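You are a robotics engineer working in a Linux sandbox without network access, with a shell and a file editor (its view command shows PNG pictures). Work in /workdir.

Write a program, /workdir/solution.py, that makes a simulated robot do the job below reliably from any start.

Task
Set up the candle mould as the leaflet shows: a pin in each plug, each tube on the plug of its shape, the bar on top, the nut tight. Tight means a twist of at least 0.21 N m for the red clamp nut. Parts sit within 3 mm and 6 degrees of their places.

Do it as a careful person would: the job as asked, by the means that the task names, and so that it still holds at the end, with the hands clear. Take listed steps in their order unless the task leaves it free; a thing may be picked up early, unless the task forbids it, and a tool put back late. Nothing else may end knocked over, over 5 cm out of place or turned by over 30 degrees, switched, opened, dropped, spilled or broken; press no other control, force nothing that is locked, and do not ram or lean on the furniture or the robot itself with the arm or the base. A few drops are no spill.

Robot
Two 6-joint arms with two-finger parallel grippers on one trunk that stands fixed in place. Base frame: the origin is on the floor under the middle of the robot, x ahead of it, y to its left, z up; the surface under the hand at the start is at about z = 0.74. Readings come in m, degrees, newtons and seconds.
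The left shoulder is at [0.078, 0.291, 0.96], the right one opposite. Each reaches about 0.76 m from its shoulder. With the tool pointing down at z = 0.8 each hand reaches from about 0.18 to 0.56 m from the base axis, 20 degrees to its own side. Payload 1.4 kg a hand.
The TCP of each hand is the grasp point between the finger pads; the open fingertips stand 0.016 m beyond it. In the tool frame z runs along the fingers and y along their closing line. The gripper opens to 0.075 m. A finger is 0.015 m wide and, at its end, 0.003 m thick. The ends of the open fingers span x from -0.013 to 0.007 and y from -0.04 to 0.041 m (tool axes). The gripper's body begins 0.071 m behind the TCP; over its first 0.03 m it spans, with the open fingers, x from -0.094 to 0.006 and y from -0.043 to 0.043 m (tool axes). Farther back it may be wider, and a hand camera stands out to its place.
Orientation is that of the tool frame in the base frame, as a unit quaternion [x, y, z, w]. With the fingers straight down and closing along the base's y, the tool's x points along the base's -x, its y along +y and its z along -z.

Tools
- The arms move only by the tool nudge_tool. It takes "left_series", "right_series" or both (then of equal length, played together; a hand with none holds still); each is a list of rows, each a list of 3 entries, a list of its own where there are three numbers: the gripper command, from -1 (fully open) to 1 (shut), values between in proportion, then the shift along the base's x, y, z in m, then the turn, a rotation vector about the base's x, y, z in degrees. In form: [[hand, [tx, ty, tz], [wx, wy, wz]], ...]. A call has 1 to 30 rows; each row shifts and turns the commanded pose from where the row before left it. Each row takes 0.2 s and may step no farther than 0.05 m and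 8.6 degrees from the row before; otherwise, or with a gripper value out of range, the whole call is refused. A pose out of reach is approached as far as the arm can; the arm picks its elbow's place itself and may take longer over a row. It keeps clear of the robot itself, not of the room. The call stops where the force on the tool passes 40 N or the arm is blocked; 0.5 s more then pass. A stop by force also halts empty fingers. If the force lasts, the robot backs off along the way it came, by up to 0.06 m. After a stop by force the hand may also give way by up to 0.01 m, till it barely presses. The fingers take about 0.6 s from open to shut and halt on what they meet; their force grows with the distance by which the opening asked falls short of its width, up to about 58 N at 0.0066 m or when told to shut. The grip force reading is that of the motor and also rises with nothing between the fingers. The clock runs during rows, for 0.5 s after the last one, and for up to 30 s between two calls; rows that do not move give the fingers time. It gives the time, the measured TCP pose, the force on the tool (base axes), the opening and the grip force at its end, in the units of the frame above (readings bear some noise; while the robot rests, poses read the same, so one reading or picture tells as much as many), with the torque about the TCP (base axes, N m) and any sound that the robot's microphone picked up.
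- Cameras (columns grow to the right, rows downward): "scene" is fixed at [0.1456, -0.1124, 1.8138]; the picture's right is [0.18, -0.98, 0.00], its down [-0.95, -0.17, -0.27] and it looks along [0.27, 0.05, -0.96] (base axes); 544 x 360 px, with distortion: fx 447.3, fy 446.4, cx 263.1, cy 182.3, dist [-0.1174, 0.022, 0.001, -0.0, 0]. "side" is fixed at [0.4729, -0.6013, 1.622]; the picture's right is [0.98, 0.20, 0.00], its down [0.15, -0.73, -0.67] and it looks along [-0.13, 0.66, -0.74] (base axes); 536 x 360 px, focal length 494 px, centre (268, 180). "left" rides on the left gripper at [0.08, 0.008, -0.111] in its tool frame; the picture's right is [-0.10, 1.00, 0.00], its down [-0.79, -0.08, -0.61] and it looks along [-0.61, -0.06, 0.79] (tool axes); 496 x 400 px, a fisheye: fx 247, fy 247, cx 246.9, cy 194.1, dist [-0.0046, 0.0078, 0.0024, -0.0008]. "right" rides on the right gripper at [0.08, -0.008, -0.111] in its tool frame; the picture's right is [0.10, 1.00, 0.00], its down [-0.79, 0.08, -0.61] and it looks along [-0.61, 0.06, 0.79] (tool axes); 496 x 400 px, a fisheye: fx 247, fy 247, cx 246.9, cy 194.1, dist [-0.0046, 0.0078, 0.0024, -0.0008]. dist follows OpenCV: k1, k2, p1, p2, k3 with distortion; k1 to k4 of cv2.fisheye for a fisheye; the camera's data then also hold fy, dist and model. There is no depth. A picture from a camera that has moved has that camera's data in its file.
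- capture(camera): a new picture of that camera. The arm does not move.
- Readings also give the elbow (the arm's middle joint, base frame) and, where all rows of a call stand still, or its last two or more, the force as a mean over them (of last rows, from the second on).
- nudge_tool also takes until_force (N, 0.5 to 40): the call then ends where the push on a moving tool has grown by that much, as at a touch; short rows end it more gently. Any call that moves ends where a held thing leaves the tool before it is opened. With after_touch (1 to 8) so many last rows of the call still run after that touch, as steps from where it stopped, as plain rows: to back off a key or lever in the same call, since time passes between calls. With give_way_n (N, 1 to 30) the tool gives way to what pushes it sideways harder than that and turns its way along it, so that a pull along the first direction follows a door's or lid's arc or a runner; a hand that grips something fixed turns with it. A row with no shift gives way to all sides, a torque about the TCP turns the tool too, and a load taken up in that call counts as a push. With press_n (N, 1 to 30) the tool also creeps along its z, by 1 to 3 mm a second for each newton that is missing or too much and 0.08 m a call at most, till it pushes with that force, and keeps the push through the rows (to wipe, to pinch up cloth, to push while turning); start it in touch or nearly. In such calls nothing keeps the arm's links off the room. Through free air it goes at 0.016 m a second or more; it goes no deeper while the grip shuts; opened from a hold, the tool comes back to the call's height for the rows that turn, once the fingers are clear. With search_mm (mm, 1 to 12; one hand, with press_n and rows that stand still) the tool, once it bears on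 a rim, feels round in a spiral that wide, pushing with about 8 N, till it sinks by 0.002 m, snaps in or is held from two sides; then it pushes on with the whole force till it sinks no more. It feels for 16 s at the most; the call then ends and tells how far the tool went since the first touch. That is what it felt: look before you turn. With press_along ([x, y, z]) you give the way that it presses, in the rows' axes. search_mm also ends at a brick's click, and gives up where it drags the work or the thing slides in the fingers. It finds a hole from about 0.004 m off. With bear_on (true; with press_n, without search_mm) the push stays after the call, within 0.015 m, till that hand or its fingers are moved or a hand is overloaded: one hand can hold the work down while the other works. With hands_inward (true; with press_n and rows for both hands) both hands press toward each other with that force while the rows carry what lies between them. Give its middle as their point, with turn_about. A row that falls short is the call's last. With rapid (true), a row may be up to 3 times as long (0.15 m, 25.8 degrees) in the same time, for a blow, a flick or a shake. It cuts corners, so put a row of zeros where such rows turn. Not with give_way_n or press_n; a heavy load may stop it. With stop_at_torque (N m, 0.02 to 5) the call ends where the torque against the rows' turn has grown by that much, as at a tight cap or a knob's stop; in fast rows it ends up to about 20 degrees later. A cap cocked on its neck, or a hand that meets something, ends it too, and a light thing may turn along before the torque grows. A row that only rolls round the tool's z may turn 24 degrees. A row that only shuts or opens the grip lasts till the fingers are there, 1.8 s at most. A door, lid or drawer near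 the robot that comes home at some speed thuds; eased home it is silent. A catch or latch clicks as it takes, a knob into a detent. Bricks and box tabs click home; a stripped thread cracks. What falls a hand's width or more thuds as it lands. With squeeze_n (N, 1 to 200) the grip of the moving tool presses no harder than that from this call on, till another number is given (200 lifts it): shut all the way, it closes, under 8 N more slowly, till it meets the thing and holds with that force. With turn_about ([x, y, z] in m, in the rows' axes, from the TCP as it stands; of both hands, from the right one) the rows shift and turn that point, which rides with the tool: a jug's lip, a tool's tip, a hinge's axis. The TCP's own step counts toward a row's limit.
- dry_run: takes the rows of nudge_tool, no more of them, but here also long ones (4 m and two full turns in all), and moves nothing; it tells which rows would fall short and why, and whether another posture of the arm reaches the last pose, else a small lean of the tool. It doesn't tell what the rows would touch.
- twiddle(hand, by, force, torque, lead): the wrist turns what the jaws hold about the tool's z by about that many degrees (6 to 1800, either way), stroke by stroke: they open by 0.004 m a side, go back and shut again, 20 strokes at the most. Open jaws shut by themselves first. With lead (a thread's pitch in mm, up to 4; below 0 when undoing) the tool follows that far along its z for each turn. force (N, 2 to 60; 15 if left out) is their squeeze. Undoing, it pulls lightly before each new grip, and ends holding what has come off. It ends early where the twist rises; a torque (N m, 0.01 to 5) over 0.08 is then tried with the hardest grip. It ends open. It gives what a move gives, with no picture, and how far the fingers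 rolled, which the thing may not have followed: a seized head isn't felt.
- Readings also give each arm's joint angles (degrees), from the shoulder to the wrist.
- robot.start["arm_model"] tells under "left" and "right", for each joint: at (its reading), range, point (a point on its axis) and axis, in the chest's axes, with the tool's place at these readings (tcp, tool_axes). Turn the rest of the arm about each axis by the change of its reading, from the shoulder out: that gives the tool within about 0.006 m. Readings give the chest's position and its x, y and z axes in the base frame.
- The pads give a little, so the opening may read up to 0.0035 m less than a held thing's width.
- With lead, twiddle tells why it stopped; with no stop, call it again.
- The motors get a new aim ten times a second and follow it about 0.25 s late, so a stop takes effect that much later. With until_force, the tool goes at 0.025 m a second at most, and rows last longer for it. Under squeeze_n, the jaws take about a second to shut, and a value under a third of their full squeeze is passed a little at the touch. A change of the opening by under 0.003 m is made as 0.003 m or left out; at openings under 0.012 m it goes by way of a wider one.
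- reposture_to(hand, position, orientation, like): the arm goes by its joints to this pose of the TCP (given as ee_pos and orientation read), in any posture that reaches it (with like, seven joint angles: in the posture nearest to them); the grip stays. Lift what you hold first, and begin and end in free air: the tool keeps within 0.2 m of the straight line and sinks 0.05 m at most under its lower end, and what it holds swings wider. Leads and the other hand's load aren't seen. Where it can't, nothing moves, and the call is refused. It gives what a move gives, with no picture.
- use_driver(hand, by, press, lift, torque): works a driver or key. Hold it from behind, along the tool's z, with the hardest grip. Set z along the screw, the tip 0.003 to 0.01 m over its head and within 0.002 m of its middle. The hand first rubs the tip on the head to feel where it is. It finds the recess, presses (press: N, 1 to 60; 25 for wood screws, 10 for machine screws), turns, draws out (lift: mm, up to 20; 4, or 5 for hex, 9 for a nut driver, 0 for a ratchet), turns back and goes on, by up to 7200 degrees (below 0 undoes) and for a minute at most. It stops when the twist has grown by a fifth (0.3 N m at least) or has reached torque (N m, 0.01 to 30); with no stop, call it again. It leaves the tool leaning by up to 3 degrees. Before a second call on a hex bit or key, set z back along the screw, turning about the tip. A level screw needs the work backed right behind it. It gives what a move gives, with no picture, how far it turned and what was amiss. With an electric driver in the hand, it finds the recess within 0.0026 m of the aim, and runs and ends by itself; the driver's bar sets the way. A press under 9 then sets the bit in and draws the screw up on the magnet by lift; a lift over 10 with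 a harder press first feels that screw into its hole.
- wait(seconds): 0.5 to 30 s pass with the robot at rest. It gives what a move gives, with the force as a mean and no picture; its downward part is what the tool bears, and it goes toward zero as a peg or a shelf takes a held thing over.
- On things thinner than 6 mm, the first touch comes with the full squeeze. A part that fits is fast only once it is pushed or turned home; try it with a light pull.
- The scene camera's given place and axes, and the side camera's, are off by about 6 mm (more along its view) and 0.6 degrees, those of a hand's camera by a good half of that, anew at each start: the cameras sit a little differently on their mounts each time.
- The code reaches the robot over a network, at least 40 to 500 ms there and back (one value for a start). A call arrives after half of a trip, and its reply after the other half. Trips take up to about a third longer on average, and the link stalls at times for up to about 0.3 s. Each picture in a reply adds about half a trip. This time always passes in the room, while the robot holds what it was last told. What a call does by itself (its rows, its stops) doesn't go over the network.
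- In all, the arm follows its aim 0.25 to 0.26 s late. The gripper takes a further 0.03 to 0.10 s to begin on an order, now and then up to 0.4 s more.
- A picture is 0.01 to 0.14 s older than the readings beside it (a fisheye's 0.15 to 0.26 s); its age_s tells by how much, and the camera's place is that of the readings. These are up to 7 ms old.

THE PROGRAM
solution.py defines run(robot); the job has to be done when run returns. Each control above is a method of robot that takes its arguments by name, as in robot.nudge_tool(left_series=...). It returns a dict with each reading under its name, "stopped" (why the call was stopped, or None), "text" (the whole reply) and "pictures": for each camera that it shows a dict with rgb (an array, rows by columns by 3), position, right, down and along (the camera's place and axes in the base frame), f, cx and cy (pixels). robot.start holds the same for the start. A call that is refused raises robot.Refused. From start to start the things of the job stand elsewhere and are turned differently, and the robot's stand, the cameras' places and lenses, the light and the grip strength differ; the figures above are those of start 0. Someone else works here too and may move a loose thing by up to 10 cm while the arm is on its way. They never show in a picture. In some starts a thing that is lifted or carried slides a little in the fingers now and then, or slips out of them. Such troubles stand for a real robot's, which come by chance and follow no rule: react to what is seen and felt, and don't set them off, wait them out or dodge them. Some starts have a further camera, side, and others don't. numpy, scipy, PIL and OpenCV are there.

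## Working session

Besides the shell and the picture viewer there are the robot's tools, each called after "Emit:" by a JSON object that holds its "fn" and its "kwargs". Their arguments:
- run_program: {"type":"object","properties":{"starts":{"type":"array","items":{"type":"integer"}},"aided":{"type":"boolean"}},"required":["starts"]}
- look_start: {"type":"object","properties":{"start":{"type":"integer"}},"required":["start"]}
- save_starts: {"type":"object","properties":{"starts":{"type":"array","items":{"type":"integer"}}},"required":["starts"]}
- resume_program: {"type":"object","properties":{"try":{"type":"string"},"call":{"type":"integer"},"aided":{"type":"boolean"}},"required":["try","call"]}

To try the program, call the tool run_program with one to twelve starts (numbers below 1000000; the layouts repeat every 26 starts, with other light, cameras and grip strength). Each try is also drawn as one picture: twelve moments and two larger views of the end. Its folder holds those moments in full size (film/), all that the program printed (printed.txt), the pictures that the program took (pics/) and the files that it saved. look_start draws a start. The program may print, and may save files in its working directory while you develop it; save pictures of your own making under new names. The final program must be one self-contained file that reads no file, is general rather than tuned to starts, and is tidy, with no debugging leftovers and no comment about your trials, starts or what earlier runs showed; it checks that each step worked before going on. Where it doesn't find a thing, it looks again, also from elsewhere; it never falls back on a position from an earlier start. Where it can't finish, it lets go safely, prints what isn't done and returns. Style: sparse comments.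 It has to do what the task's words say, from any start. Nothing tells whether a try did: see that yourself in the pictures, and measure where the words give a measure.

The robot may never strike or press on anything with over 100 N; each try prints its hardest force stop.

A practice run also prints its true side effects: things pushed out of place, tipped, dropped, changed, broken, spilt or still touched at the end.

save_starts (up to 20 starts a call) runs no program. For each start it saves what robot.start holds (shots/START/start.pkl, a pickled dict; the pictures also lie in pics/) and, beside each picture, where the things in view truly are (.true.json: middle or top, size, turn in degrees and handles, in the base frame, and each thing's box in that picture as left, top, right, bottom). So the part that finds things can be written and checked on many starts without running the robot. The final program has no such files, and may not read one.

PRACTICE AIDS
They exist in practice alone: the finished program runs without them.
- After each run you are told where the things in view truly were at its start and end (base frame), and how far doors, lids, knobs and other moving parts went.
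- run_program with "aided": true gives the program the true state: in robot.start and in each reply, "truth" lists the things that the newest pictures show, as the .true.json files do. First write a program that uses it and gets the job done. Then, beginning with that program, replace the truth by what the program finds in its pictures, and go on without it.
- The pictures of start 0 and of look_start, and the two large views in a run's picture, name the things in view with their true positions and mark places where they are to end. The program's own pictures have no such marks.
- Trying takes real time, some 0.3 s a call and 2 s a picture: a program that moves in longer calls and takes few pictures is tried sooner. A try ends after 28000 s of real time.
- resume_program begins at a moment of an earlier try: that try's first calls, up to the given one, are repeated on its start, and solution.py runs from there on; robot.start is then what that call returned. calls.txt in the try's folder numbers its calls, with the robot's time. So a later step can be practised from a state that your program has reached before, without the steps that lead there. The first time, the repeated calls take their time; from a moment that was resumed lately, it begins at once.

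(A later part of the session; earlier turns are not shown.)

```bash
cd /workdir/dev; cat p3.py p4.py
```

```text
# ---------------------------------------------------------------- arms

class Chain:
    """Closed-form kinematics of one arm, in joint angles that are alike for both arms."""
    JOINTS = [0, 1, 3, 4, 5, 6]

    def __init__(self, start, side):
        model, chest = start['arm_model'][side], np.array(start['chest position'])
        mirror = np.sign(model['axis'][0][2])
        self.side = side
        self.sign, self.zero = np.array([mirror, 1, 1, 1, mirror, mirror]), rad([0, 0, 0, 0, 90, 0])
        self.limits = np.sort((rad(model['range'])[self.JOINTS].T - self.zero).T * self.sign[:, None])
        q, P = self.canonical(model['at']), np.array(model['point'])[self.JOINTS] + chest
        self.root = np.r_[P[0, :2], P[1, 2]]
        forearm, wrist = rot(2, -q[0]) @ (P[3] - P[2]), rot(2, q[0]) @ rot(1, q[1:4].sum())
        self.bend = q[1] + q[2] - np.arctan2(forearm[0], forearm[2])
        self.links = norm(P[1] - self.root), norm(P[2] - P[1]), norm(forearm), (P[4] - P[3]) @ wrist[:, 2]
        self.tip = ((model['tcp'] + chest - P[3] - self.links[3] * wrist[:, 2])
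                    @ wrist @ rot(0, q[4]) @ rot(2, q[5]))

    def canonical(self, degrees):
        return (rad(degrees)[self.JOINTS] - self.zero) * self.sign

    def frames(self, q):
        """The places of shoulder, elbow and the two wrist joints, and the tool's pose."""
        yaw, pitch = rot(2, q[..., 0]), np.cumsum(q[..., 1:4], -1) - (0, self.bend, 0)
        points = [self.root + self.links[0] * yaw[..., 0]]
        for k in range(3):
            R = yaw @ rot(1, pitch[..., k])
            points.append(points[-1] + self.links[k + 1] * R[..., 2])
        R = R @ rot(0, q[..., 4]) @ rot(2, q[..., 5])
        return points, pose(points[-1] + R @ self.tip, R)

    def fk(self, q):
        return self.frames(q)[1]

    def jacobian(self, q):
        return offset(self.fk(q + 1e-6 * np.eye(6)), self.fk(q)).T / 1e-6

    def ik(self, T):
        offset_, upper, fore, wrist = self.links
        w = apply(T, -self.tip) - self.root
        yaw = np.arctan2(w[..., 1], w[..., 0])
        L = rot(2, -yaw) @ T[..., :3, :3]
        pitch = np.arctan2(L[..., 0, 2], L[..., 2, 2]) % (2 * np.pi)
        r = np.hypot(w[..., 0], w[..., 1]) - offset_ - wrist * np.sin(pitch)
        z = w[..., 2] - wrist * np.cos(pitch)
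        fold = np.arccos(np.clip((r * r + z * z - upper ** 2 - fore ** 2) / (2 * upper * fore), -1, 1))
        lift = np.arctan2(r, z) - np.arctan2(fore * np.sin(fold), upper + fore * np.cos(fold))
        return np.stack([yaw, lift, fold + self.bend, pitch - lift - fold - self.bend,
                         -np.arcsin(np.clip(L[..., 1, 2], -1, 1)), np.arctan2(L[..., 1, 0], L[..., 1, 1])], -1)

    def margin(self, q):
        """Degrees to the nearest joint limit or to a stretched elbow."""
        limits = np.minimum(q - self.limits[:, 0], self.limits[:, 1] - q).min(-1)
        return np.degrees(np.minimum(limits, (q[..., 2] - self.bend - rad(8)) / 3))

    def weight(self, q):
        """The rough torque of the arm's own weight on each joint."""
        P, T = self.frames(q)
        centres = [(a + b) / 2 for a, b in zip(P, P[1:])] + [P[3] + T[..., :3, :3] @ (0.005, 0, 0.07)]
        yaw = rot(2, q[..., 0])
        axes = [yaw[..., 1]] * 3 + [(yaw @ rot(1, q[..., 1:4].sum(-1)))[..., 0]]
        torque = np.zeros(q.shape)
        for j, axis in enumerate(axes):
            lever = sum(force * (c - P[j]) for force, c in zip((11.8, 9.8, 5.9, 9.8)[j:], centres[j:]))
            torque[..., j + 1] = lever[..., 0] * axis[..., 1] - lever[..., 1] * axis[..., 0]
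        return torque

    def read(self, reply):
        """Joint angles from a reply, sharpened by its finer tool pose."""
        q = self.canonical(reply[self.side + '_joint angles'])
        T = pose(reply[self.side + '_ee_pos'], Rotation.from_quat(reply[self.side + '_orientation']).as_matrix())
        weights = np.repeat([4.0, 0.75], 3)
        J = self.jacobian(q) * weights[:, None]
        return q + np.linalg.solve(J.T @ J + np.eye(6), J.T @ (weights * offset(T, self.fk(q))))


class Fingers:
    """The gripper's shape in the tool frame."""
    OPEN, FACE, TIP = 0.075, 0.0057, 0.016
    DEPTHS = np.array([-0.071, -0.052, -0.042, -0.03, -0.015, -0.005, 0.005, 0.015])
    THICKNESS = np.array([0.0221, 0.0221, 0.0187, 0.0134, 0.0072, 0.0057, 0.0037, 0.0016])
    BACK = np.array([-0.075, -0.065, -0.056, -0.0448, -0.031, -0.022, -0.0138, -0.0036])

    def __init__(self, gap):
        self.gap = gap

    def edges(self, eye):
        rows, z = [], np.linspace(-0.05, 0.013, 24)
        for k in (-1, 1):
            outer = np.c_[0 * z + self.FACE, k * (self.gap / 2 + np.interp(z, self.DEPTHS, self.THICKNESS)), z]
            inner = np.c_[np.interp(z, self.DEPTHS, self.BACK),
                          k * (self.gap / 2 + np.interp(z, (-0.03, -0.01, 0.005), (0.002, 0.0005, 0.0001))), z][8:]
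            rows += [edges(P, unit(np.gradient(P, axis=0)), (0, side, 0), -BRIGHT, contrast=14)
                     for P, side in ((outer, k), (inner, -k))]
            rows.append(edges([(0.0034, k * (self.gap / 2 + 0.001), 0.0159)], (0, 1, 0), UP, -BRIGHT, 14, 3))
        return np.vstack(rows)

    def shell(self):
        for k in (-1, 1):
            rings = [[(self.FACE, k * (self.gap / 2 + t), z), (self.FACE, k * self.gap / 2, z), (x, k * self.gap / 2, z)]
                     for z, t, x in zip(self.DEPTHS, self.THICKNESS, self.BACK)]
            yield from (np.array(a + b) for a, b in zip(rings, rings[1:]))
        yield np.array([(x, y, z) for x in (0.006, -0.094) for y in (-0.062, 0, 0.062) for z in (-0.067, -0.13)])

    def balls(self):
        """Spheres that cover fingers, body and camera, as rows of middle and radius."""
        rows = []
        for z in (0.0142, 0.01, 0.005, -0.001, -0.008, -0.016, -0.026, -0.038, -0.052):
            r, back = max(np.interp(z, self.DEPTHS, self.THICKNESS) / 2, 0.0015), np.interp(z, self.DEPTHS, self.BACK)
            count = int((self.FACE - back) / (r + 0.003)) + 1
            rows += [(x, k * (self.gap / 2 + r), z, r) for k in (-1, 1)
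                     for x in np.linspace(back + r / 2, self.FACE + 0.001 - r, max(count, 2))]
        wide = max(0.028, self.gap / 2 + 0.004)
        rows += [(x, y, -0.085, 0.02) for x in (-0.01, -0.044, -0.078) for y in np.linspace(-wide, wide, 4)]
        rows += [(-0.044, 0, -0.12, 0.042), (0.015, 0, -0.115, 0.015), (0.045, 0, -0.12, 0.015), (0.085, 0, -0.118, 0.027)]
        return np.array(rows)


class Lead:
    """How far a command has to lead the joints, for their friction and for the weight in the hand.

    A Kalman filter learns a scale for each joint's friction, that weight, and where a stop has left the command.
    """
    STIFFNESS = np.array([80, 80, 80, 10, 10, 10])
    IDLE, PER_TORQUE = rad([0.25, 0.34, 0.05, 0.18, 0.36, 0.34]), rad([0, 0.042, 0.08, 0.46, 0.45, 0])

    def __init__(self, chain):
        self.chain, self.state, self.cov = chain, np.r_[np.ones(6), 0.0], np.diag([0.12 ** 2] * 6 + [0] * 7)

    def carry(self, weight):
        self.cov[6], self.cov[:, 6] = 0, 0
        self.state[6], self.cov[6, 6] = weight, 0.25 ** 2 * (weight > 0)

    def interrupt(self):
        self.cov[7:, 7:] += spread(10, 2)

    def terms(self, q, heading):
        band = self.IDLE + self.PER_TORQUE * np.abs(self.chain.weight(q))
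        return np.c_[np.diag(heading * band), self.chain.jacobian(q)[2] / self.STIFFNESS]

    def at(self, q, heading):
        return self.terms(q, heading) @ self.state

    def learn(self, q, heading, seen):
        """Takes in the lead seen after a move, and returns by how much the commanded pose was mistaken."""
        back = np.linalg.inv(self.chain.jacobian(q))
        H, miss = np.c_[self.terms(q, heading), back], seen - self.at(q, heading)
        self.cov[:6, :6] += 0.015 ** 2 * np.eye(6)
        S = H @ self.cov @ H.T + back @ spread(0.7, 0.13) @ back.T + rad(0.06) ** 2 * np.eye(6)
        gain = self.cov @ H.T @ np.linalg.inv(S) / max(1, miss @ np.linalg.solve(S, miss) / 10)
        self.state, self.cov = self.state + gain[:7] @ miss, self.cov - gain @ H @ self.cov
        return gain[7:] @ miss


class Hand:
    """One arm with its camera. It corrects for joint friction and for errors in the joint readings."""
    PLAY = rad([0.17, 0.05, 0.04, 0.03, 0.05, 0.04])
    # Error terms: joint offsets, sag under load, the tool's seat and the shoulder's seat.
    USUAL = np.r_[np.zeros(6), rad([0, 0.02, 0.05, 0.25, 0.8, 0]), 0.0015, 0, 0.0015, np.zeros(9)]
    DOUBT = np.r_[rad([0.5, 1.2, 1.8, 2, 1.5, 2.8, 0, 0.05, 0.1, 0.25, 0.3, 0]), [0.0015] * 3, rad([0.3] * 3),
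                  0.007, 0.007, 0.001, rad([0, 0, 0.6])]

    def __init__(self, robot, side):
        self.robot, self.side, self.chain = robot, side, Chain(robot.start, side)
        self.reply, self.q = robot.start, self.chain.read(robot.start)
        self.aim, self.grip = self.chain.fk(self.q), -1.0
        self.lead, self.slack = Lead(self.chain), np.zeros(6)
        self.mount = inv(self.aim) @ View(robot.start['pictures'][side]).T
        self.errors, self.gains = self.USUAL, 1.0
        self.calibrated, self.load, self.hold = False, None, None

    @property
    def gap(self):
        return self.reply[self.side + '_finger_gap']

    @property
    def twist(self):
        return self.reply[self.side + '_wrist_torque'][2]

    @property
    def links(self):
        return self.q - self.PLAY * self.slack

    @property
    def T(self):
        return self.tool(self.links)

    def tool(self, q, errors=None):
        e = self.errors if errors is None else errors
        T = self.chain.fk(q + e[:6] + e[6:12] * self.chain.weight(q))
        return nudged(np.eye(4), e[18:]) @ T @ nudged(np.eye(4), e[12:18])

    def joints(self, T):
        e = self.errors
        q = self.chain.ik(inv(nudged(np.eye(4), e[18:])) @ T @ inv(nudged(np.eye(4), e[12:18]))) - e[:6]
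        return q - e[6:12] * self.chain.weight(q - e[6:12] * self.chain.weight(q))

    def balls(self, q, gap):
        """The middles and radii of spheres round gripper, forearm and load, at joint positions q."""
        rows, P = Fingers(gap).balls(), self.chain.frames(q)[0]
        if self.load is not None:
            cover = self.load.balls()
            rows = np.vstack([rows, np.c_[apply(self.hold, cover[:, :3]), cover[:, 3]]])
        arm = np.stack([P[1] + t * (P[2] - P[1]) for t in (0, 0.25, 0.5, 0.75, 1)] + [P[3]], -2)
        return np.concatenate([arm, apply(self.tool(q), rows[:, :3])], -2), np.r_[[0.045] * 6, rows[:, 3]]

    def shell(self):
        P, T = self.chain.frames(self.q)
        star = 0.06 * np.vstack([np.eye(3), -np.eye(3)])
        return ([np.vstack([a + star, b + star]) for a, b in zip(P, P[1:])]
                + [apply(T, points) for points in Fingers(self.gap).shell()]
                + [np.vstack([P[3], apply(T, self.mount[:3, 3]) + star / 2])])

    def row_to(self, aim):
        step = offset(aim, self.aim)
        shift, turn = step[:3].round(4), np.degrees(step[3:]).round(2)
        self.aim = nudged(self.aim, np.r_[shift, rad(turn)])
        return [self.grip, shift.tolist(), turn.tolist()]

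    def send(self, aims, **options):
        """Plays commanded poses, split into rows that the robot accepts."""
        poses, last = [], self.aim
        for aim in aims:
            step = offset(aim, last)
            n = int(max(norm(step[:3]) / 0.045, norm(step[3:]) / rad(8))) + 1
            poses += [nudged(last, step * (k + 1) / n) for k in range(n)]
            last = aim
        for k in range(0, len(poses), 30):
            before, rows = self.aim, [self.row_to(T) for T in poses[k:k + 30]]
            try:
                self.take(self.robot.nudge_tool(**{self.side + '_series': rows}, **options))
            except self.robot.Refused as reason:
                self.aim = before
                raise Trouble('a move was refused: %s' % reason)
            if self.reply['stopped'] or 'out of reach' in self.reply['text']:
                self.aim = self.chain.fk(self.q)
                self.lead.interrupt()
                return False
        return True

    def take(self, reply):
        q = self.chain.read(reply)
        self.slack = np.clip(self.slack + (q - self.q) / (2 * self.PLAY), -1, 1)
        self.reply, self.q = reply, q

    def follow(self, path, free=True, **options):
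        """Runs through joint positions, each led by as much as friction will hold the joints back."""
        last, slack, still = self.links, self.slack, rad(0.05)
        travel = np.array(path) - last
        first = travel[(np.abs(travel) > still).argmax(0), range(6)]
        heading = np.where(np.where(np.abs(first) > still, first, slack) < 0, -1, 1)
        aims = list(np.linspace(self.chain.ik(self.aim), self.q + self.lead.at(last, heading), 4)[1:3])
        for q in path:
            heading = np.where((last - q) * heading > still, -heading, heading)
            ahead = np.maximum((q - last) * heading, 0) * heading
            last, slack = last + ahead, np.clip(slack + ahead / self.PLAY, -1, 1)
            aims.append(q + self.PLAY * slack + self.lead.at(q, heading))
        aims = np.clip(aims, self.chain.limits[:, 0] + rad(0.3), self.chain.limits[:, 1] - rad(0.3))
        done = self.send(self.chain.fk(np.vstack([aims, aims[-1:]])), **options)
        if done and free and np.abs(travel).max() > rad(2) and self.chain.margin(self.q) > 1:
            self.aim = nudged(self.aim, -self.lead.learn(self.q, heading, self.chain.ik(self.aim) - self.q))
        return done

    def pushing(self, T, point, force):
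        """The joint aims with which a point of the tool, held at T, exerts this force."""
        q = self.joints(T)
        wrench = np.r_[force, np.cross(T[:3, :3] @ point, force)]
        return q + wrench @ self.chain.jacobian(q) / Lead.STIFFNESS

    def line(self, T, step=0.012, **options):
        """A straight move that slows down at its end, or ends where the arm's reach does."""
        d = offset(T, self.T)
        n = int(max(norm(d[:3]), 0.2 * norm(d[3:])) / step) + 1
        t = np.r_[np.arange(1, n) / n, 1 - 0.4 / n, 1 - 0.12 / n, 1][:, None]
        path = self.joints(nudged(self.T, d * t))
        reached = np.cumprod(self.chain.margin(path) > min(0.7, self.chain.margin(self.links) - 0.2)).sum()
        return reached > 0 and self.follow(path[:reached], **options)

    def settle(self, T, tolerance, point=np.zeros(3), step=0.012):
        """Moves straight to T, and corrects till a point of the tool is within tolerance along the tool's axes."""
        for _ in range(4):
            if norm((apply(self.T, point) - apply(T, point)) * (1, 1, 0.6) @ T[:3, :3] / tolerance) < 1:
                break
            self.line(T, step)

    def set_gap(self, gap, **options):
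        self.grip = float(np.clip(1 - 2 * gap / Fingers.OPEN, -1, 1))
        self.send([self.aim] * 2, **options)

    def carry(self, part):
        self.load = part
        self.lead.carry(part.weight if part else 0.0)

    def look(self):
        view = View(self.robot.capture(camera=self.side)['pictures'][self.side], self.gains)
        view.T = self.T @ self.mount
        return view.without(apply(self.T, P) for P in Fingers(self.gap).shell())

    def find_fingers(self, views):
        """Corrects the camera's seat on the gripper by where it sees the open fingers."""
        view = copy.copy(views[0])
        view.T, view.blocked = self.mount, 0 * view.blocked
        view.image = np.mean([np.sqrt(64 * v.image) for v in views], 0)
        fit = Fit(view, Fingers(Fingers.OPEN), np.eye(4), hinged(spread(2.7, 0.25), view.eye),
                  reaches=(12, 10, 8, 6, 4, 3, 2, 2))
        if fit.quality > 0.4:
            self.mount = inv(fit.T) @ self.mount

    def calibrate(self, sightings, base):
        """Fits the error terms to sightings of the base: joints, the camera pose assumed, the fit."""
        Q, cameras, fits = zip(*sightings)
        Q, cameras, seen = np.array(Q), np.array(cameras), np.array([fit.T for fit in fits])
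        sharpness = np.linalg.inv(np.linalg.cholesky([2 * fit.cov + spread(0.4, 0.08) for fit in fits]))

        def residuals(x):
            expected = cameras @ inv(self.tool(Q, self.USUAL + x * self.DOUBT) @ self.mount) @ base
            r = (sharpness @ offset(expected, seen)[..., None]).ravel()
            return np.r_[r / (1 + r * r / 9) ** 0.25, x]

        result = least_squares(residuals, np.zeros(len(self.USUAL)))
        self.errors = self.USUAL + result.x * self.DOUBT
        return norm(result.fun[:6 * len(Q)].reshape(-1, 6), axis=1)


# ---------------------------------------------------------------- planning

TILTS = rad(np.r_[-20:56:5, 57.5:66:2.5])
TILTS_AFTER_FALL = rad(np.r_[-60:66:5, 75:116:10])


def clearance(hand, q, gap, obstacles, floor=True):
    """The least distance between the arm at joint positions q and the things round it."""
    P, radii = hand.balls(q, gap)
    # Only the fingers and their load may come down to the table.
    headroom = P[..., 2] - TABLE - np.where(radii < 0.0125, -0.012, 0.007)
    trunk = np.maximum(np.maximum(P[..., 0] - 0.12, P[..., 2] - 0.98), np.abs(P[..., 1]) - 0.38)
    free = np.minimum(headroom, trunk) - radii if floor else np.ones(P.shape[:-1])
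    for thing in obstacles:
        near = norm(P - thing.middle, axis=-1) - radii < norm(thing.half) + thing.height / 2 + 0.12
        near &= P[..., 2] - radii < thing.middle[2] + max(thing.height, 0.11) + 0.04
        free[near] = np.minimum(free[near], thing.distance(P[near]) - np.broadcast_to(radii, near.shape)[near])
    return free.min(-1)


def pose_costs(hand, poses, lifts, gap, obstacles):
    """How awkward tool poses are, together with the way up from them; infinite where impossible."""
    q = hand.joints(np.stack([shifted(poses, UP * lift) for lift in lifts], 1))
    margin, cost = hand.chain.margin(q).min(1), np.full(len(poses), np.inf)
    tips = apply(poses, [(x, y, Fingers.TIP) for x in (-0.003, Fingers.FACE) for y in (-gap / 2, gap / 2)])
    for k in np.array_split(np.flatnonzero((margin > 2.5) & (tips[..., 2].min(1) > TABLE - 0.0015)), 4):
        if len(k):
            room = clearance(hand, q[k], gap, obstacles).min(1)
            cost[k] = np.where(room > 0.001, 0.008 / np.maximum(room, 0.001), np.inf)
    return cost + 5 / np.maximum(margin, 1) + 0.25 * (q[:, 0, 4:] ** 2).sum(1)


class Grasp:
    """A hand, its pose G on a part, and the part's poses at origin and goal; the cost covers both ends."""

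    def __init__(self, cost, hand, G, width, pinch, origin, goal):
        self.cost, self.hand, self.G, self.width, self.pinch = cost, hand, G, width, pinch
        self.origin, self.goal, self.hold, self.aside = origin, goal, inv(G), False


def open_gap(width):
    return np.minimum(width + 0.016, Fingers.OPEN)


def parting_gap(width):
    return np.maximum(width + 0.007, 0.014)


def best_grasp(hand, part, goal, obstacles, rough=False):
    """The best way for one hand to bring a part to its goal.

    In a rough move a tube may be taken from any side, and may end up standing turned in any way.
    """
    askew = rough and isinstance(part, Tube)
    sides, turns = rad(Part.sides if askew else part.sides), 0 if askew and lean_of(goal) < 0.1 else part.turns
    turns = turns if part.seat is None else 1
    rise, sweep = (0.04, 0) if rough else (part.rise, part.sweep)
    options = [(tilt, *pinch) for tilt in (TILTS_AFTER_FALL if part.fallen else TILTS) for pinch in part.pinches(tilt)]
    tilts, heights, points, extras = map(np.array, zip(*options))
    G = pose(heights[:, None] * UP, tool_axes(sides[:, None], tilts)) @ pose(-points)
    widths = np.array([part.width(side) for side in sides]).round(3)
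    take, put = np.zeros((2,) + G.shape[:2])
    for width in np.unique(widths):
        k, shape = widths == width, (-1, len(options))
        poses = G[k].reshape(-1, 4, 4)
        take[k] = pose_costs(hand, part.T @ poses, (0, 0.025, 0.05), open_gap(width), obstacles).reshape(shape)
        put[k] = pose_costs(hand, goal @ poses, (0, 0.025, rise), parting_gap(width), obstacles).reshape(shape)
    take += 60 * askew * (widths - widths.min())[:, None]
    put = np.mean([np.roll(put, k, 0) for k in range(sweep + 1)], 0)
    alike = np.cos((sides[:, None] - sides) * turns) > 0.999
    slant = (tilts - rad(part.best_tilt)) / rad(30) * (lean_of(part.T) < rad(40))
    cost = take[:, None] + put + np.where(alike, 0, np.inf)[..., None] + extras + slant ** 2
    a, b, m = np.unravel_index(cost.argmin(), cost.shape)
    return Grasp(cost[a, b, m], hand, G[a, m], widths[a], points[m], part.T, goal @ flat(0, 0, sides[b] - sides[a], 0))


def joint_path(hand, corners):
    """Steps of one row each along straight lines in joint space, slower at both ends."""
    fine = np.vstack([np.linspace(a, b, 20) for a, b in zip(corners, corners[1:])])
    T = hand.chain.fk(fine)
    d = offset(T[1:], T[:-1])
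    rows = np.r_[0, np.cumsum(np.max([norm(d[:, :3], axis=1) / 0.03, norm(d[:, 3:], axis=1) / rad(6.5),
                                      np.abs(np.diff(fine, axis=0)).max(1) / rad(7)], 0) + 1e-9)]
    t = np.linspace(0, 1, int(1.25 * rows[-1]) + 3)[1:]
    t = t - 0.75 * np.sin(2 * np.pi * t) / (2 * np.pi) * np.where(t < 0.5, 0.5, 1)
    return np.stack([np.interp(t * rows[-1], rows, column) for column in fine.T], 1), fine


def route(hand, goal, obstacles, room=0.025):
    """A path to the goal joints that passes over all loose parts, and higher or nearer if need be."""
    def via(q, up, back):
        T, (P, radii) = hand.tool(q), hand.balls(q, hand.gap)
        up += far * max(0, TABLE + 0.14 - (P[:, 2] - radii).min())
        inward = unit((hand.chain.root - T[:3, 3]) * (1, 1, 0))
        q = hand.joints(shifted(T, UP * up + back * inward))
        q += max(0, hand.chain.bend + rad(16) - q[2]) * np.array([0, -0.5, 1, -0.5, 0, 0])
        return np.clip(q, hand.chain.limits[:, 0] + rad(3), hand.chain.limits[:, 1] - rad(3))

    ends = np.array([hand.links, goal])
    far = norm(np.diff(hand.tool(ends)[:, :2, 3], axis=0)) > 0.05
    allowed = np.minimum(clearance(hand, ends, hand.gap, obstacles) - 0.002, room)
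    detours, best = [(0, 0), (0.04, 0), (0.08, 0), (0.06, 0.06), (0.13, 0.03), (0.12, 0.12)], (-np.inf, None)
    for first, second in sorted(((a, b) for a in detours for b in detours), key=np.sum):
        path, fine = joint_path(hand, [ends[0], via(ends[0], *first), via(goal, *second), goal])
        P = hand.chain.fk(fine)[:, :3, 3]
        wanted = np.minimum(room, (allowed + 0.15 * norm(P[:, None] - P[[0, -1]], axis=-1)).min(1))
        spare = (clearance(hand, fine, hand.gap, obstacles) - wanted).min()
        if spare >= 0:
            return path
        best = max(best, (spare, path), key=lambda option: option[0])
    if best[0] < -0.6 * room:
        raise Trouble('no free way for the %s arm' % hand.side)
    return best[1]


def viewpoints(hand, base, obstacles, count=6):
    """Joint positions, as unlike each other as can be, from which the hand sees the whole base."""
    random, n = np.random.default_rng(0), 2500
    P = base.T[:3, 3] + random.uniform((-0.16, -0.14, 0.16), (0.0, 0.14, 0.22), (n, 3))
    azimuth = np.arctan2(*(P - hand.chain.root).T[1::-1]) + random.uniform(-0.7, 0.7, n)
    T = pose(P, tool_axes(azimuth, random.uniform(0, 0.8, n)) @ rot(2, random.uniform(-0.8, 0.8, n)))
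    q = hand.joints(T)
    sight = unit(apply(inv(T @ hand.mount), apply(base.T, [(x, 0, base.PLATE) for x in (-0.135, 0, 0.135)])))
    q = q[(hand.chain.margin(q) > 5) & (sight[..., 2].min(1) > 0.7) & (sight[:, 1, 1] < -0.08)
          & (sight[..., 1].min(1) > -0.6)]
    q = q[clearance(hand, q, Fingers.OPEN, obstacles) > 0.04] if len(q) else q
    if len(q) < count:
        raise Trouble('the %s hand cannot look at the base' % hand.side)
    chosen = [q[norm(q - q.mean(0), axis=1).argmin()]]
    while len(chosen) < count:
        chosen.append(q[norm(q[:, None] - np.array(chosen), axis=-1).min(1).argmax()])
    tour = [chosen.pop(0)]
    while chosen:
        tour.append(chosen.pop(norm(chosen - tour[-1], axis=1).argmin()))
    return tour
```

```bash
cd /workdir/dev; sed -n 1,330p p5.py
```

```text
# ---------------------------------------------------------------- the map of the kit

class Bench:
    """Where the parts are, and the pictures that tell it."""

    def __init__(self, robot):
        self.robot, self.hands = robot, [Hand(robot, side) for side in ('left', 'right')]
        self.base, self.leaflet, self.block, self.bar, self.nut = Base(), Leaflet(), Block(), Bar(), Nut()
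        self.pins, self.tubes = [Pin() for _ in range(4)], make_tubes()
        self.parts = [self.base, self.leaflet, self.block, self.bar, self.nut] + self.pins + self.tubes
        self.scene_gains, self.scene_fix, self.backdrop, self.ends = 1.0, np.eye(4), None, ()
        for tube, x in zip(self.tubes, Base.SEATS):
            tube.place = pose((x, 0, Base.PLATE))
        self.bar.place = pose(UP * (Base.PLATE + self.tubes[0].height))
        self.nut.place = shifted(self.bar.place, UP * self.bar.height)

    def things(self, *excepted):
        excepted += tuple(hand.load for hand in self.hands)
        return [part for part in self.parts if part.T is not None and part not in excepted]

    def loose(self):
        return [part for part in self.things(self.base, self.leaflet) if part.seat is None and not part.in_block]

    def scene(self):
        view = View(self.robot.capture(camera='scene')['pictures']['scene'], self.scene_gains)
        view.T = self.scene_fix @ view.T
        if self.backdrop is not None:
            view.changed = ramp(norm(cv2.GaussianBlur(view.image - self.backdrop, (0, 0), 1), axis=-1), 8, 20)
        return view.without(shell for hand in self.hands for shell in hand.shell())

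    def loads(self):
        return [shell for hand in self.hands if hand.load for shell in hand.load.at(hand.T @ hand.hold).shell()]

    def unhidden(self, view, part, T):
        """The view without what stands in front of the part."""
        reach = norm(T[:2, 3] - view.eye[:2])
        shells = [shell for thing in self.things(part, self.leaflet, self.base, self.block) for shell in thing.shell()
                  if norm(thing.T[:2, 3] - view.eye[:2]) < reach or (part is self.base and thing.seat is not None)]
        return view.without(shells + self.loads())

    def open_table(self, P):
        x, y, _ = np.moveaxis(apply(inv(self.base.T), P), -1, 0)
        on_leaflet = apply(inv(levelled(self.leaflet.T)), P)
        return (((np.abs(x) > 0.14) | (np.abs(y) > 0.045))
                & ((np.abs(on_leaflet[..., 0]) > 0.22) | (on_leaflet[..., 1] > 0)))

    def guesses(self, view, part, middle, radius):
        """Scores and rough poses of a part on the table; after a fall also toppled, propped up or on the mould."""
        if part not in self.pins:
            yield from detect(view, part, middle, radius, self.open_table, 3)
        if not part.fallen:
            return
        rest = view.without(shell for thing in self.things(part, self.base, self.leaflet) for shell in thing.shell())
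        for score, T in detect(rest, Footprint(part) if part.topples else part, middle, radius,
                               lambda P: sample(view.changed, view.project(P)), 3):
            yield from ((score, lying) for lying in part.sprawls(T[:3, 3], yaw_of(T)))
        for T in self.ends:
            if norm(T[:2, 3] - middle) < radius:
                yield from ((0.5, shifted(T, UP * rise)) for rise in (0, part.entry))
                for way in rad(np.arange(0, 360, 60)):
                    yield 0.5, part.resting(T[:3, 3], rot(2, way) @ rot(1, 0.6 * part.prop) @ rot(2, -way) @ T[:3, :3], T[2, 3])

    def locate(self, view, part, middle, radius, quality=0.0):
        """Notes the part's pose, if the view shows it within radius of middle."""
        found, sure = [], part.sure - 0.07 * (part.fallen and not view.fisheye)
        for score, T in self.guesses(view, part, middle, radius):
            if score > 0.3:
                fit = search(self.unhidden(view, part, T), part, T, part.blur(T), 600, 2)
                if fit.quality > quality and (score + fit.quality) / 2 > sure:
                    found.append((score + fit.quality + part.fallen * fit.merit / 30, fit.T))
        if found:
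            self.note(part, max(found, key=lambda option: option[0])[1])
        return bool(found)

    def track(self, view, part, least=0.55):
        """Updates a loose part's pose. True if it was seen, False if it is missing, None if it is hidden."""
        T = part.T if part.fallen else levelled(part.T)
        own = self.unhidden(view, part, T)
        share = len(visible_edges(own, part, T)) / len(part.edges(apply(inv(T), view.eye)))
        if share < least:
            return None
        fit = scan(own, part, T, part.blur(T), part.aliases(T))
        if fit.quality < 0.5 + 0.1 * part.fallen and self.locate(view, part, T[:2, 3], 0.13, fit.quality + 0.1):
            return True
        if fit.quality > 0.4:
            self.note(part, fit.T)
            return True
        return False if share > 0.55 else None

    def note(self, part, T):
        """Takes the pose T, or the one that looks the same and is nearest to the pose known so far."""
        if part.T is not None:
            turn, alike = yaw_of(inv(T) @ part.T), part.turns / (2 * np.pi)
            T = T @ flat(0, 0, np.round(turn * alike) / alike if alike else turn, 0)
        part.T, part.lost = T, False
        for other in self.parts:
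            if part is self.base and other.seat is not None:
                other.T = T @ other.seat
            elif part is self.block and other.in_block:
                other.T, other.lost = T @ pose((Block.HOLES[self.pins.index(other)], 0, Block.HOLE_FLOOR)), False

    def find_base(self, view, middle, radius, cov):
        score, T = detect(view, self.base, middle, radius, count=1)[0]
        fit = max((search(view, self.base, T @ flat(0, 0, yaw, 0), cov) for yaw in (0, np.pi)),
                  key=lambda fit: fit.support)
        return fit.T if (score + fit.quality) / 2 > self.base.sure else None

    def survey(self):
        view, base = self.scene(), self.base
        T = self.find_base(view, (0.5, 0.0), 0.3, spread((3, 3, 6), (0.3, 0.3, 1.5)))
        if T is None:
            raise Trouble('the base was not found')
        self.scene_gains, self.scene_fix = base.at(T).gains(view), levelled(T) @ inv(T)
        base.T = levelled(T)
        view = self.scene()
        self.backdrop = view.image
        usual = base.T @ pose((0, -0.135, 0.005), rot(0, Leaflet.LEAN))
        fit = search(view, self.leaflet, usual, spread((20, 15, 1), (1, 0.2, 5), base.T[:3, :3]), 6000)
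        self.leaflet.T = fit.T if fit.quality > 0.45 else usual
        for part in self.tubes + [self.block, self.bar, self.nut]:
            self.locate(view, part, base.T[:2, 3], 0.42)

    def see_base(self, view):
        self.base.covered = [tube.seat is not None for tube in self.tubes]
        low, T = self.unhidden(view, self.base, self.base.T), levelled(self.base.T)
        cov = spread((2, 2, 0.8), (0.25, 0.25, 0.7))
        fit = Fit(low, self.base, T, cov)
        if fit.quality < 0.5 and fit.support > 25:
            fit = search(low, self.base, T, spread((6, 6, 0.8), (0.25, 0.25, 2.5)))
        seen = fit.quality > 0.35
        if seen:
            T, cov = fit.T, fit.cov + spread(0.2, 0.05)
        if any(self.base.covered):
            fit = Fit(view.without(self.loads() + list(self.nut.shell())), Crown(self.parts), T, cov)
            T, seen = fit.T if fit.quality > 0.35 else T, seen or fit.quality > 0.35
        found = None if seen else self.find_base(low, T[:2, 3], 0.13, spread((3, 3, 0.8), (0.25, 0.25, 1.5)))
        self.note(self.base, T if found is None else found)
        if norm(offset(self.base.T, T) * (1, 1, 1, 0, 0, 0.1)) > 0.008:
            raise Trouble('the base was moved')

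    def see_seated(self, view, part, rises=()):
        """Refines the pose of a part on the mould; tells whether it was seen there."""
        fit = scan(view, part, part.T, part.doubt, shifted(part.T, np.outer(rises, UP)))
        if fit.quality > 0.35:
            part.T, part.seat, part.doubt = fit.T, inv(self.base.T) @ fit.T, fit.cov + part.play() / 50
        return fit.quality > 0.35

    def see_load(self, view, grasp):
        """Finds the load in the fingers: near to where it was gripped, or wherever it has slid."""
        hand, part, T = grasp.hand, grasp.hand.load, grasp.hand.T
        prior = T @ grasp.hold
        arm = apply(T, grasp.pinch) - prior[:3, 3]
        fit = scan(view, part, prior, hinged(spread((1.2, 0.5, 1.2), (0.6, 1.5, 0.6), T[:3, :3]), arm),
                   shifted(prior, np.outer(np.arange(0.004, 0.031, 0.003), -UP)))
        if fit.quality < 0.5 and not isinstance(part, Pin):
            wide = search(view, part, prior, hinged(spread((8, 0.5, 8), (0.6, 10 + 10 * part.fallen, 0.6), T[:3, :3]), arm), 5000)
            fit = wide if wide.merit > fit.merit + 5 else fit
        hand.hold = inv(T) @ fit.T if fit.quality > 0.3 else grasp.hold
        if fit.quality > 0.45 and norm(offset(hand.hold, grasp.hold) * (1, 1, 1, 0.06, 0.06, 0.06)) > 0.005:
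            grasp.hold = hand.hold

    def free_spots(self, view, part, obstacles, lying):
        """Poses for a part on bare places of the mat, those with most room for the hand first."""
        yaws = rad(np.arange(0, 180, 15 if lying or part is self.bar else 180))
        grid = np.meshgrid(np.arange(-0.26, 0.27, 0.02), np.arange(0.07, 0.3, 0.02), yaws)
        mat, cover = levelled(self.leaflet.T), part.balls()
        spots = mat @ flat(*(a.ravel() for a in grid), 0)
        middles, half = spots[:, :3, 3] + 0.02 * UP, Footprint(part).half if lying else part.half
        rim = apply(spots, rectangle(*(half + 0.008), 0.015).points @ np.eye(2, 3))
        if lying:
            spots = spots @ shifted(part.sprawls(np.zeros(3), 0)[0], -TABLE * UP)
        uv = view.project(rim)
        tint = unit(sample(view.image, uv))
        bare = (norm(tint - np.median(tint, (0, 1)), axis=-1) < 0.08) | ~view.shows(uv)
        x, y, _ = np.moveaxis(apply(inv(mat), rim), -1, 0)
        room = np.min([(thing.distance(apply(spots, cover[:, :3])) - cover[:, 3]).min(1)
                       for thing in self.things(part)], 0)
        free = (bare.mean(1) > 0.75) & (np.abs(x).max(1) < 0.29) & (y.max(1) < 0.31) & (room > 0.015)
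        hand_room = np.min([thing.distance(middles) for thing in obstacles + self.things(part)], 0)
        reach = np.min([norm((middles - hand.chain.root)[:, :2], axis=1) for hand in self.hands], 0)
        merit = np.minimum(hand_room, 0.1) + np.minimum(room, 0.03) - 0.5 * np.abs(reach - 0.38)
        chosen = []
        for T in spots[free][np.argsort(-merit[free])]:
            if all(norm(offset(T, other) * (1, 1, 1, 0, 0, 0.1)) > 0.045 for other in chosen) and len(chosen) < 8:
                chosen.append(T)
        return chosen


# ---------------------------------------------------------------- moving parts about

class Cell(Bench):
    """The two hands at the bench. One works at a time, while the other is parked."""
    AWKWARD = 8

    def __init__(self, robot):
        super().__init__(robot)
        self.active, self.grasp = None, None

    def park(self, hand):
        out = np.sign(hand.chain.root[1])
        self.travel(hand, hand.joints(pose((0.23, 0.5 * out, 1.07), tool_axes(rad(50) * out, rad(25)))))
        self.active = None

    def engage(self, hand):
        """Makes this hand (or none) the one at work."""
        if self.active not in (None, hand):
            self.park(self.active)
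        self.active = hand

    def travel(self, hand, q, room=0.025):
        if not hand.follow(route(hand, q, self.things(), room)):
            raise Trouble('the %s arm was stopped on its way' % hand.side)

    def calibrate(self, hand):
        self.engage(hand)
        hand.set_gap(Fingers.OPEN)
        base, views, sightings = self.base, [], []
        for q in viewpoints(hand, base, self.things()):
            self.travel(hand, q, 0.04)
            views.append((hand.look(), hand.links))
        hand.find_fingers([view for view, _ in views])
        for view, q in views:
            view.T = hand.tool(q) @ hand.mount
            T = detect(view, base, base.T[:2, 3], 0.05, count=1)[0][1]
            T = T @ flat(0, 0, np.pi * (np.cos(yaw_of(T) - yaw_of(base.T)) < 0), 0)
            fit = search(view, base, T, spread(3, 1.5) if len(sightings) > 1 else spread(6, 3))
            fit = Fit(view, base, fit.T, spread(10, 5))
            if fit.quality > 0.45:
                sightings.append((q, view.T, fit))
                misfit = hand.calibrate(sightings, base.T)
        if len(sightings) < 4 or np.median(misfit) > 4:
            raise Trouble('the %s arm could not be calibrated' % hand.side)
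        hand.gains, hand.calibrated = base.gains(view), True

    def find(self, part):
        """Looks for a lost part: with the hand at work, from above, then from all round with each hand."""
        middle = self.base.T[:2, 3]
        last = middle if part.T is None else part.T[:2, 3]
        if self.active is not None and not part.fallen and self.locate(self.active.look(), part, last, 0.13):
            return
        self.engage(None)
        view = self.scene()
        if self.locate(view, part, last, 0.16) or self.locate(view, part, middle, 0.42):
            return
        for hand in self.hands:
            for q in viewpoints(hand, self.base, self.things(part)):
                self.engage(hand)
                self.travel(hand, q, 0.04)
                view = hand.look()
                if self.locate(view, part, last, 0.16) or self.locate(view, part, middle, 0.36):
                    return
        raise Trouble('the %s was not found' % part.name)

    def choose(self, part, goal, obstacles, rough=False):
        twins = [part, part.flipped()] if part.fallen and part.topples else [part]
        grasps = [best_grasp(hand, twin, goal, obstacles, rough) for hand in self.hands for twin in twins]
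        return min(grasps, key=lambda grasp: grasp.cost + 0.6 * (grasp.hand is not self.active))

    def sight(self, hand, part, around=0.22):
        """Looks at a part that is about to be gripped, and at its neighbours. Tells whether all stayed."""
        view, target, stayed = hand.look(), self.block if part.in_block else part, True
        if part.seat is not None:
            self.see_base(view)
            self.see_seated(view, part)
            return True
        for thing in self.loose():
            if thing is target or norm(thing.middle - part.middle) < around:
                before, seen = thing.T, self.track(view, thing, 0.15 if thing is target else 0.55)
                change = offset(thing.T, before)
                stayed &= norm(change[:3]) < 0.012 and norm(change[3:]) < rad(10)
                if thing is target and seen is False:
                    thing.lost = True
                    raise Trouble('the %s is not where it was' % thing.name)
        if part.in_block:
            part.sunk = self.block.height - Block.HOLE_FLOOR
            part.T = search(view, part, part.T, hinged(spread((1, 1, 0.7), (1.6, 1.6, 0.1)), 0.009 * UP), 800, 2).T
        return stayed

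    def approach(self, part, goal, rough=False):
        """Brings an open hand to just above a part, and follows the part if it is moved meanwhile."""
        for _ in range(4):
            grasp = self.choose(part, goal, self.things(part), rough)
            if grasp.cost == np.inf:
                raise Trouble('there is no grasp for the %s' % part.name)
            hand, part.T, grasp.goal = grasp.hand, grasp.origin, inv(self.base.T) @ grasp.goal
            clear = part.top - apply(part.T @ grasp.G, UP * Fingers.TIP)[2] + 0.012
            self.engage(hand)
            hand.set_gap(open_gap(grasp.width))
            self.travel(hand, hand.joints(shifted(part.T @ grasp.G, UP * max(clear + 0.015, 0.05))))
            if self.sight(hand, part):
                hand.settle(shifted(part.T @ grasp.G, UP * clear), 0.004)
                if self.sight(hand, part):
                    hand.settle(shifted(part.T @ grasp.G, UP * clear), 0.002, grasp.pinch)
                    return grasp
        raise Trouble('the %s does not stay put' % part.name)

    def seize(self, part, grasp):
        """Comes down round a part, makes sure that it is still there, and grips it."""
        hand = grasp.hand
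        for _ in range(3):
            hand.settle(part.T @ grasp.G, 0.0012, grasp.pinch, 0.008)
            stayed = self.sight(hand, part, 0)
            miss = apply(inv(hand.T) @ part.T @ grasp.G, grasp.pinch) - grasp.pinch
            if not stayed or norm(miss) < 0.0045:
                break
        if not stayed or norm(miss) > 0.006:
            raise Trouble('the %s is not between the fingers' % part.name)
        hand.set_gap(0, squeeze_n=part.squeeze)
        if not self.grips(hand, part) or hand.gap > grasp.width + 0.004:
            raise Trouble('the fingers missed the %s' % part.name)
        hand.hold = grasp.hold = pose(miss * (1, 0, 1)) @ grasp.hold

    def pick(self, part, goal, rough=False):
        grasp = self.approach(part, goal, rough)
        hand = grasp.hand
        self.seize(part, grasp)
        self.grasp, grasp.origin, grasp.aside = grasp, part.T, rough
        part.in_block, part.seat, part.sunk = False, None, 0.0
        hand.carry(part)
        hand.line(shifted(hand.T, 0.03 * (part.T[:3, 2] if lean_of(part.T) < rad(25) else UP)), 0.006, free=False)
        if self.grips(hand, part):
            hand.line(shifted(hand.T, 0.02 * UP))
        self.check(grasp, load=part not in self.pins, base=False)
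        if part in self.tubes and apply(inv(hand.hold), UP * Fingers.TIP)[2] > part.height - 0.005:
            self.put_back(grasp)
            raise Trouble('the %s slid to the fingertips' % part.name)
        return grasp
```

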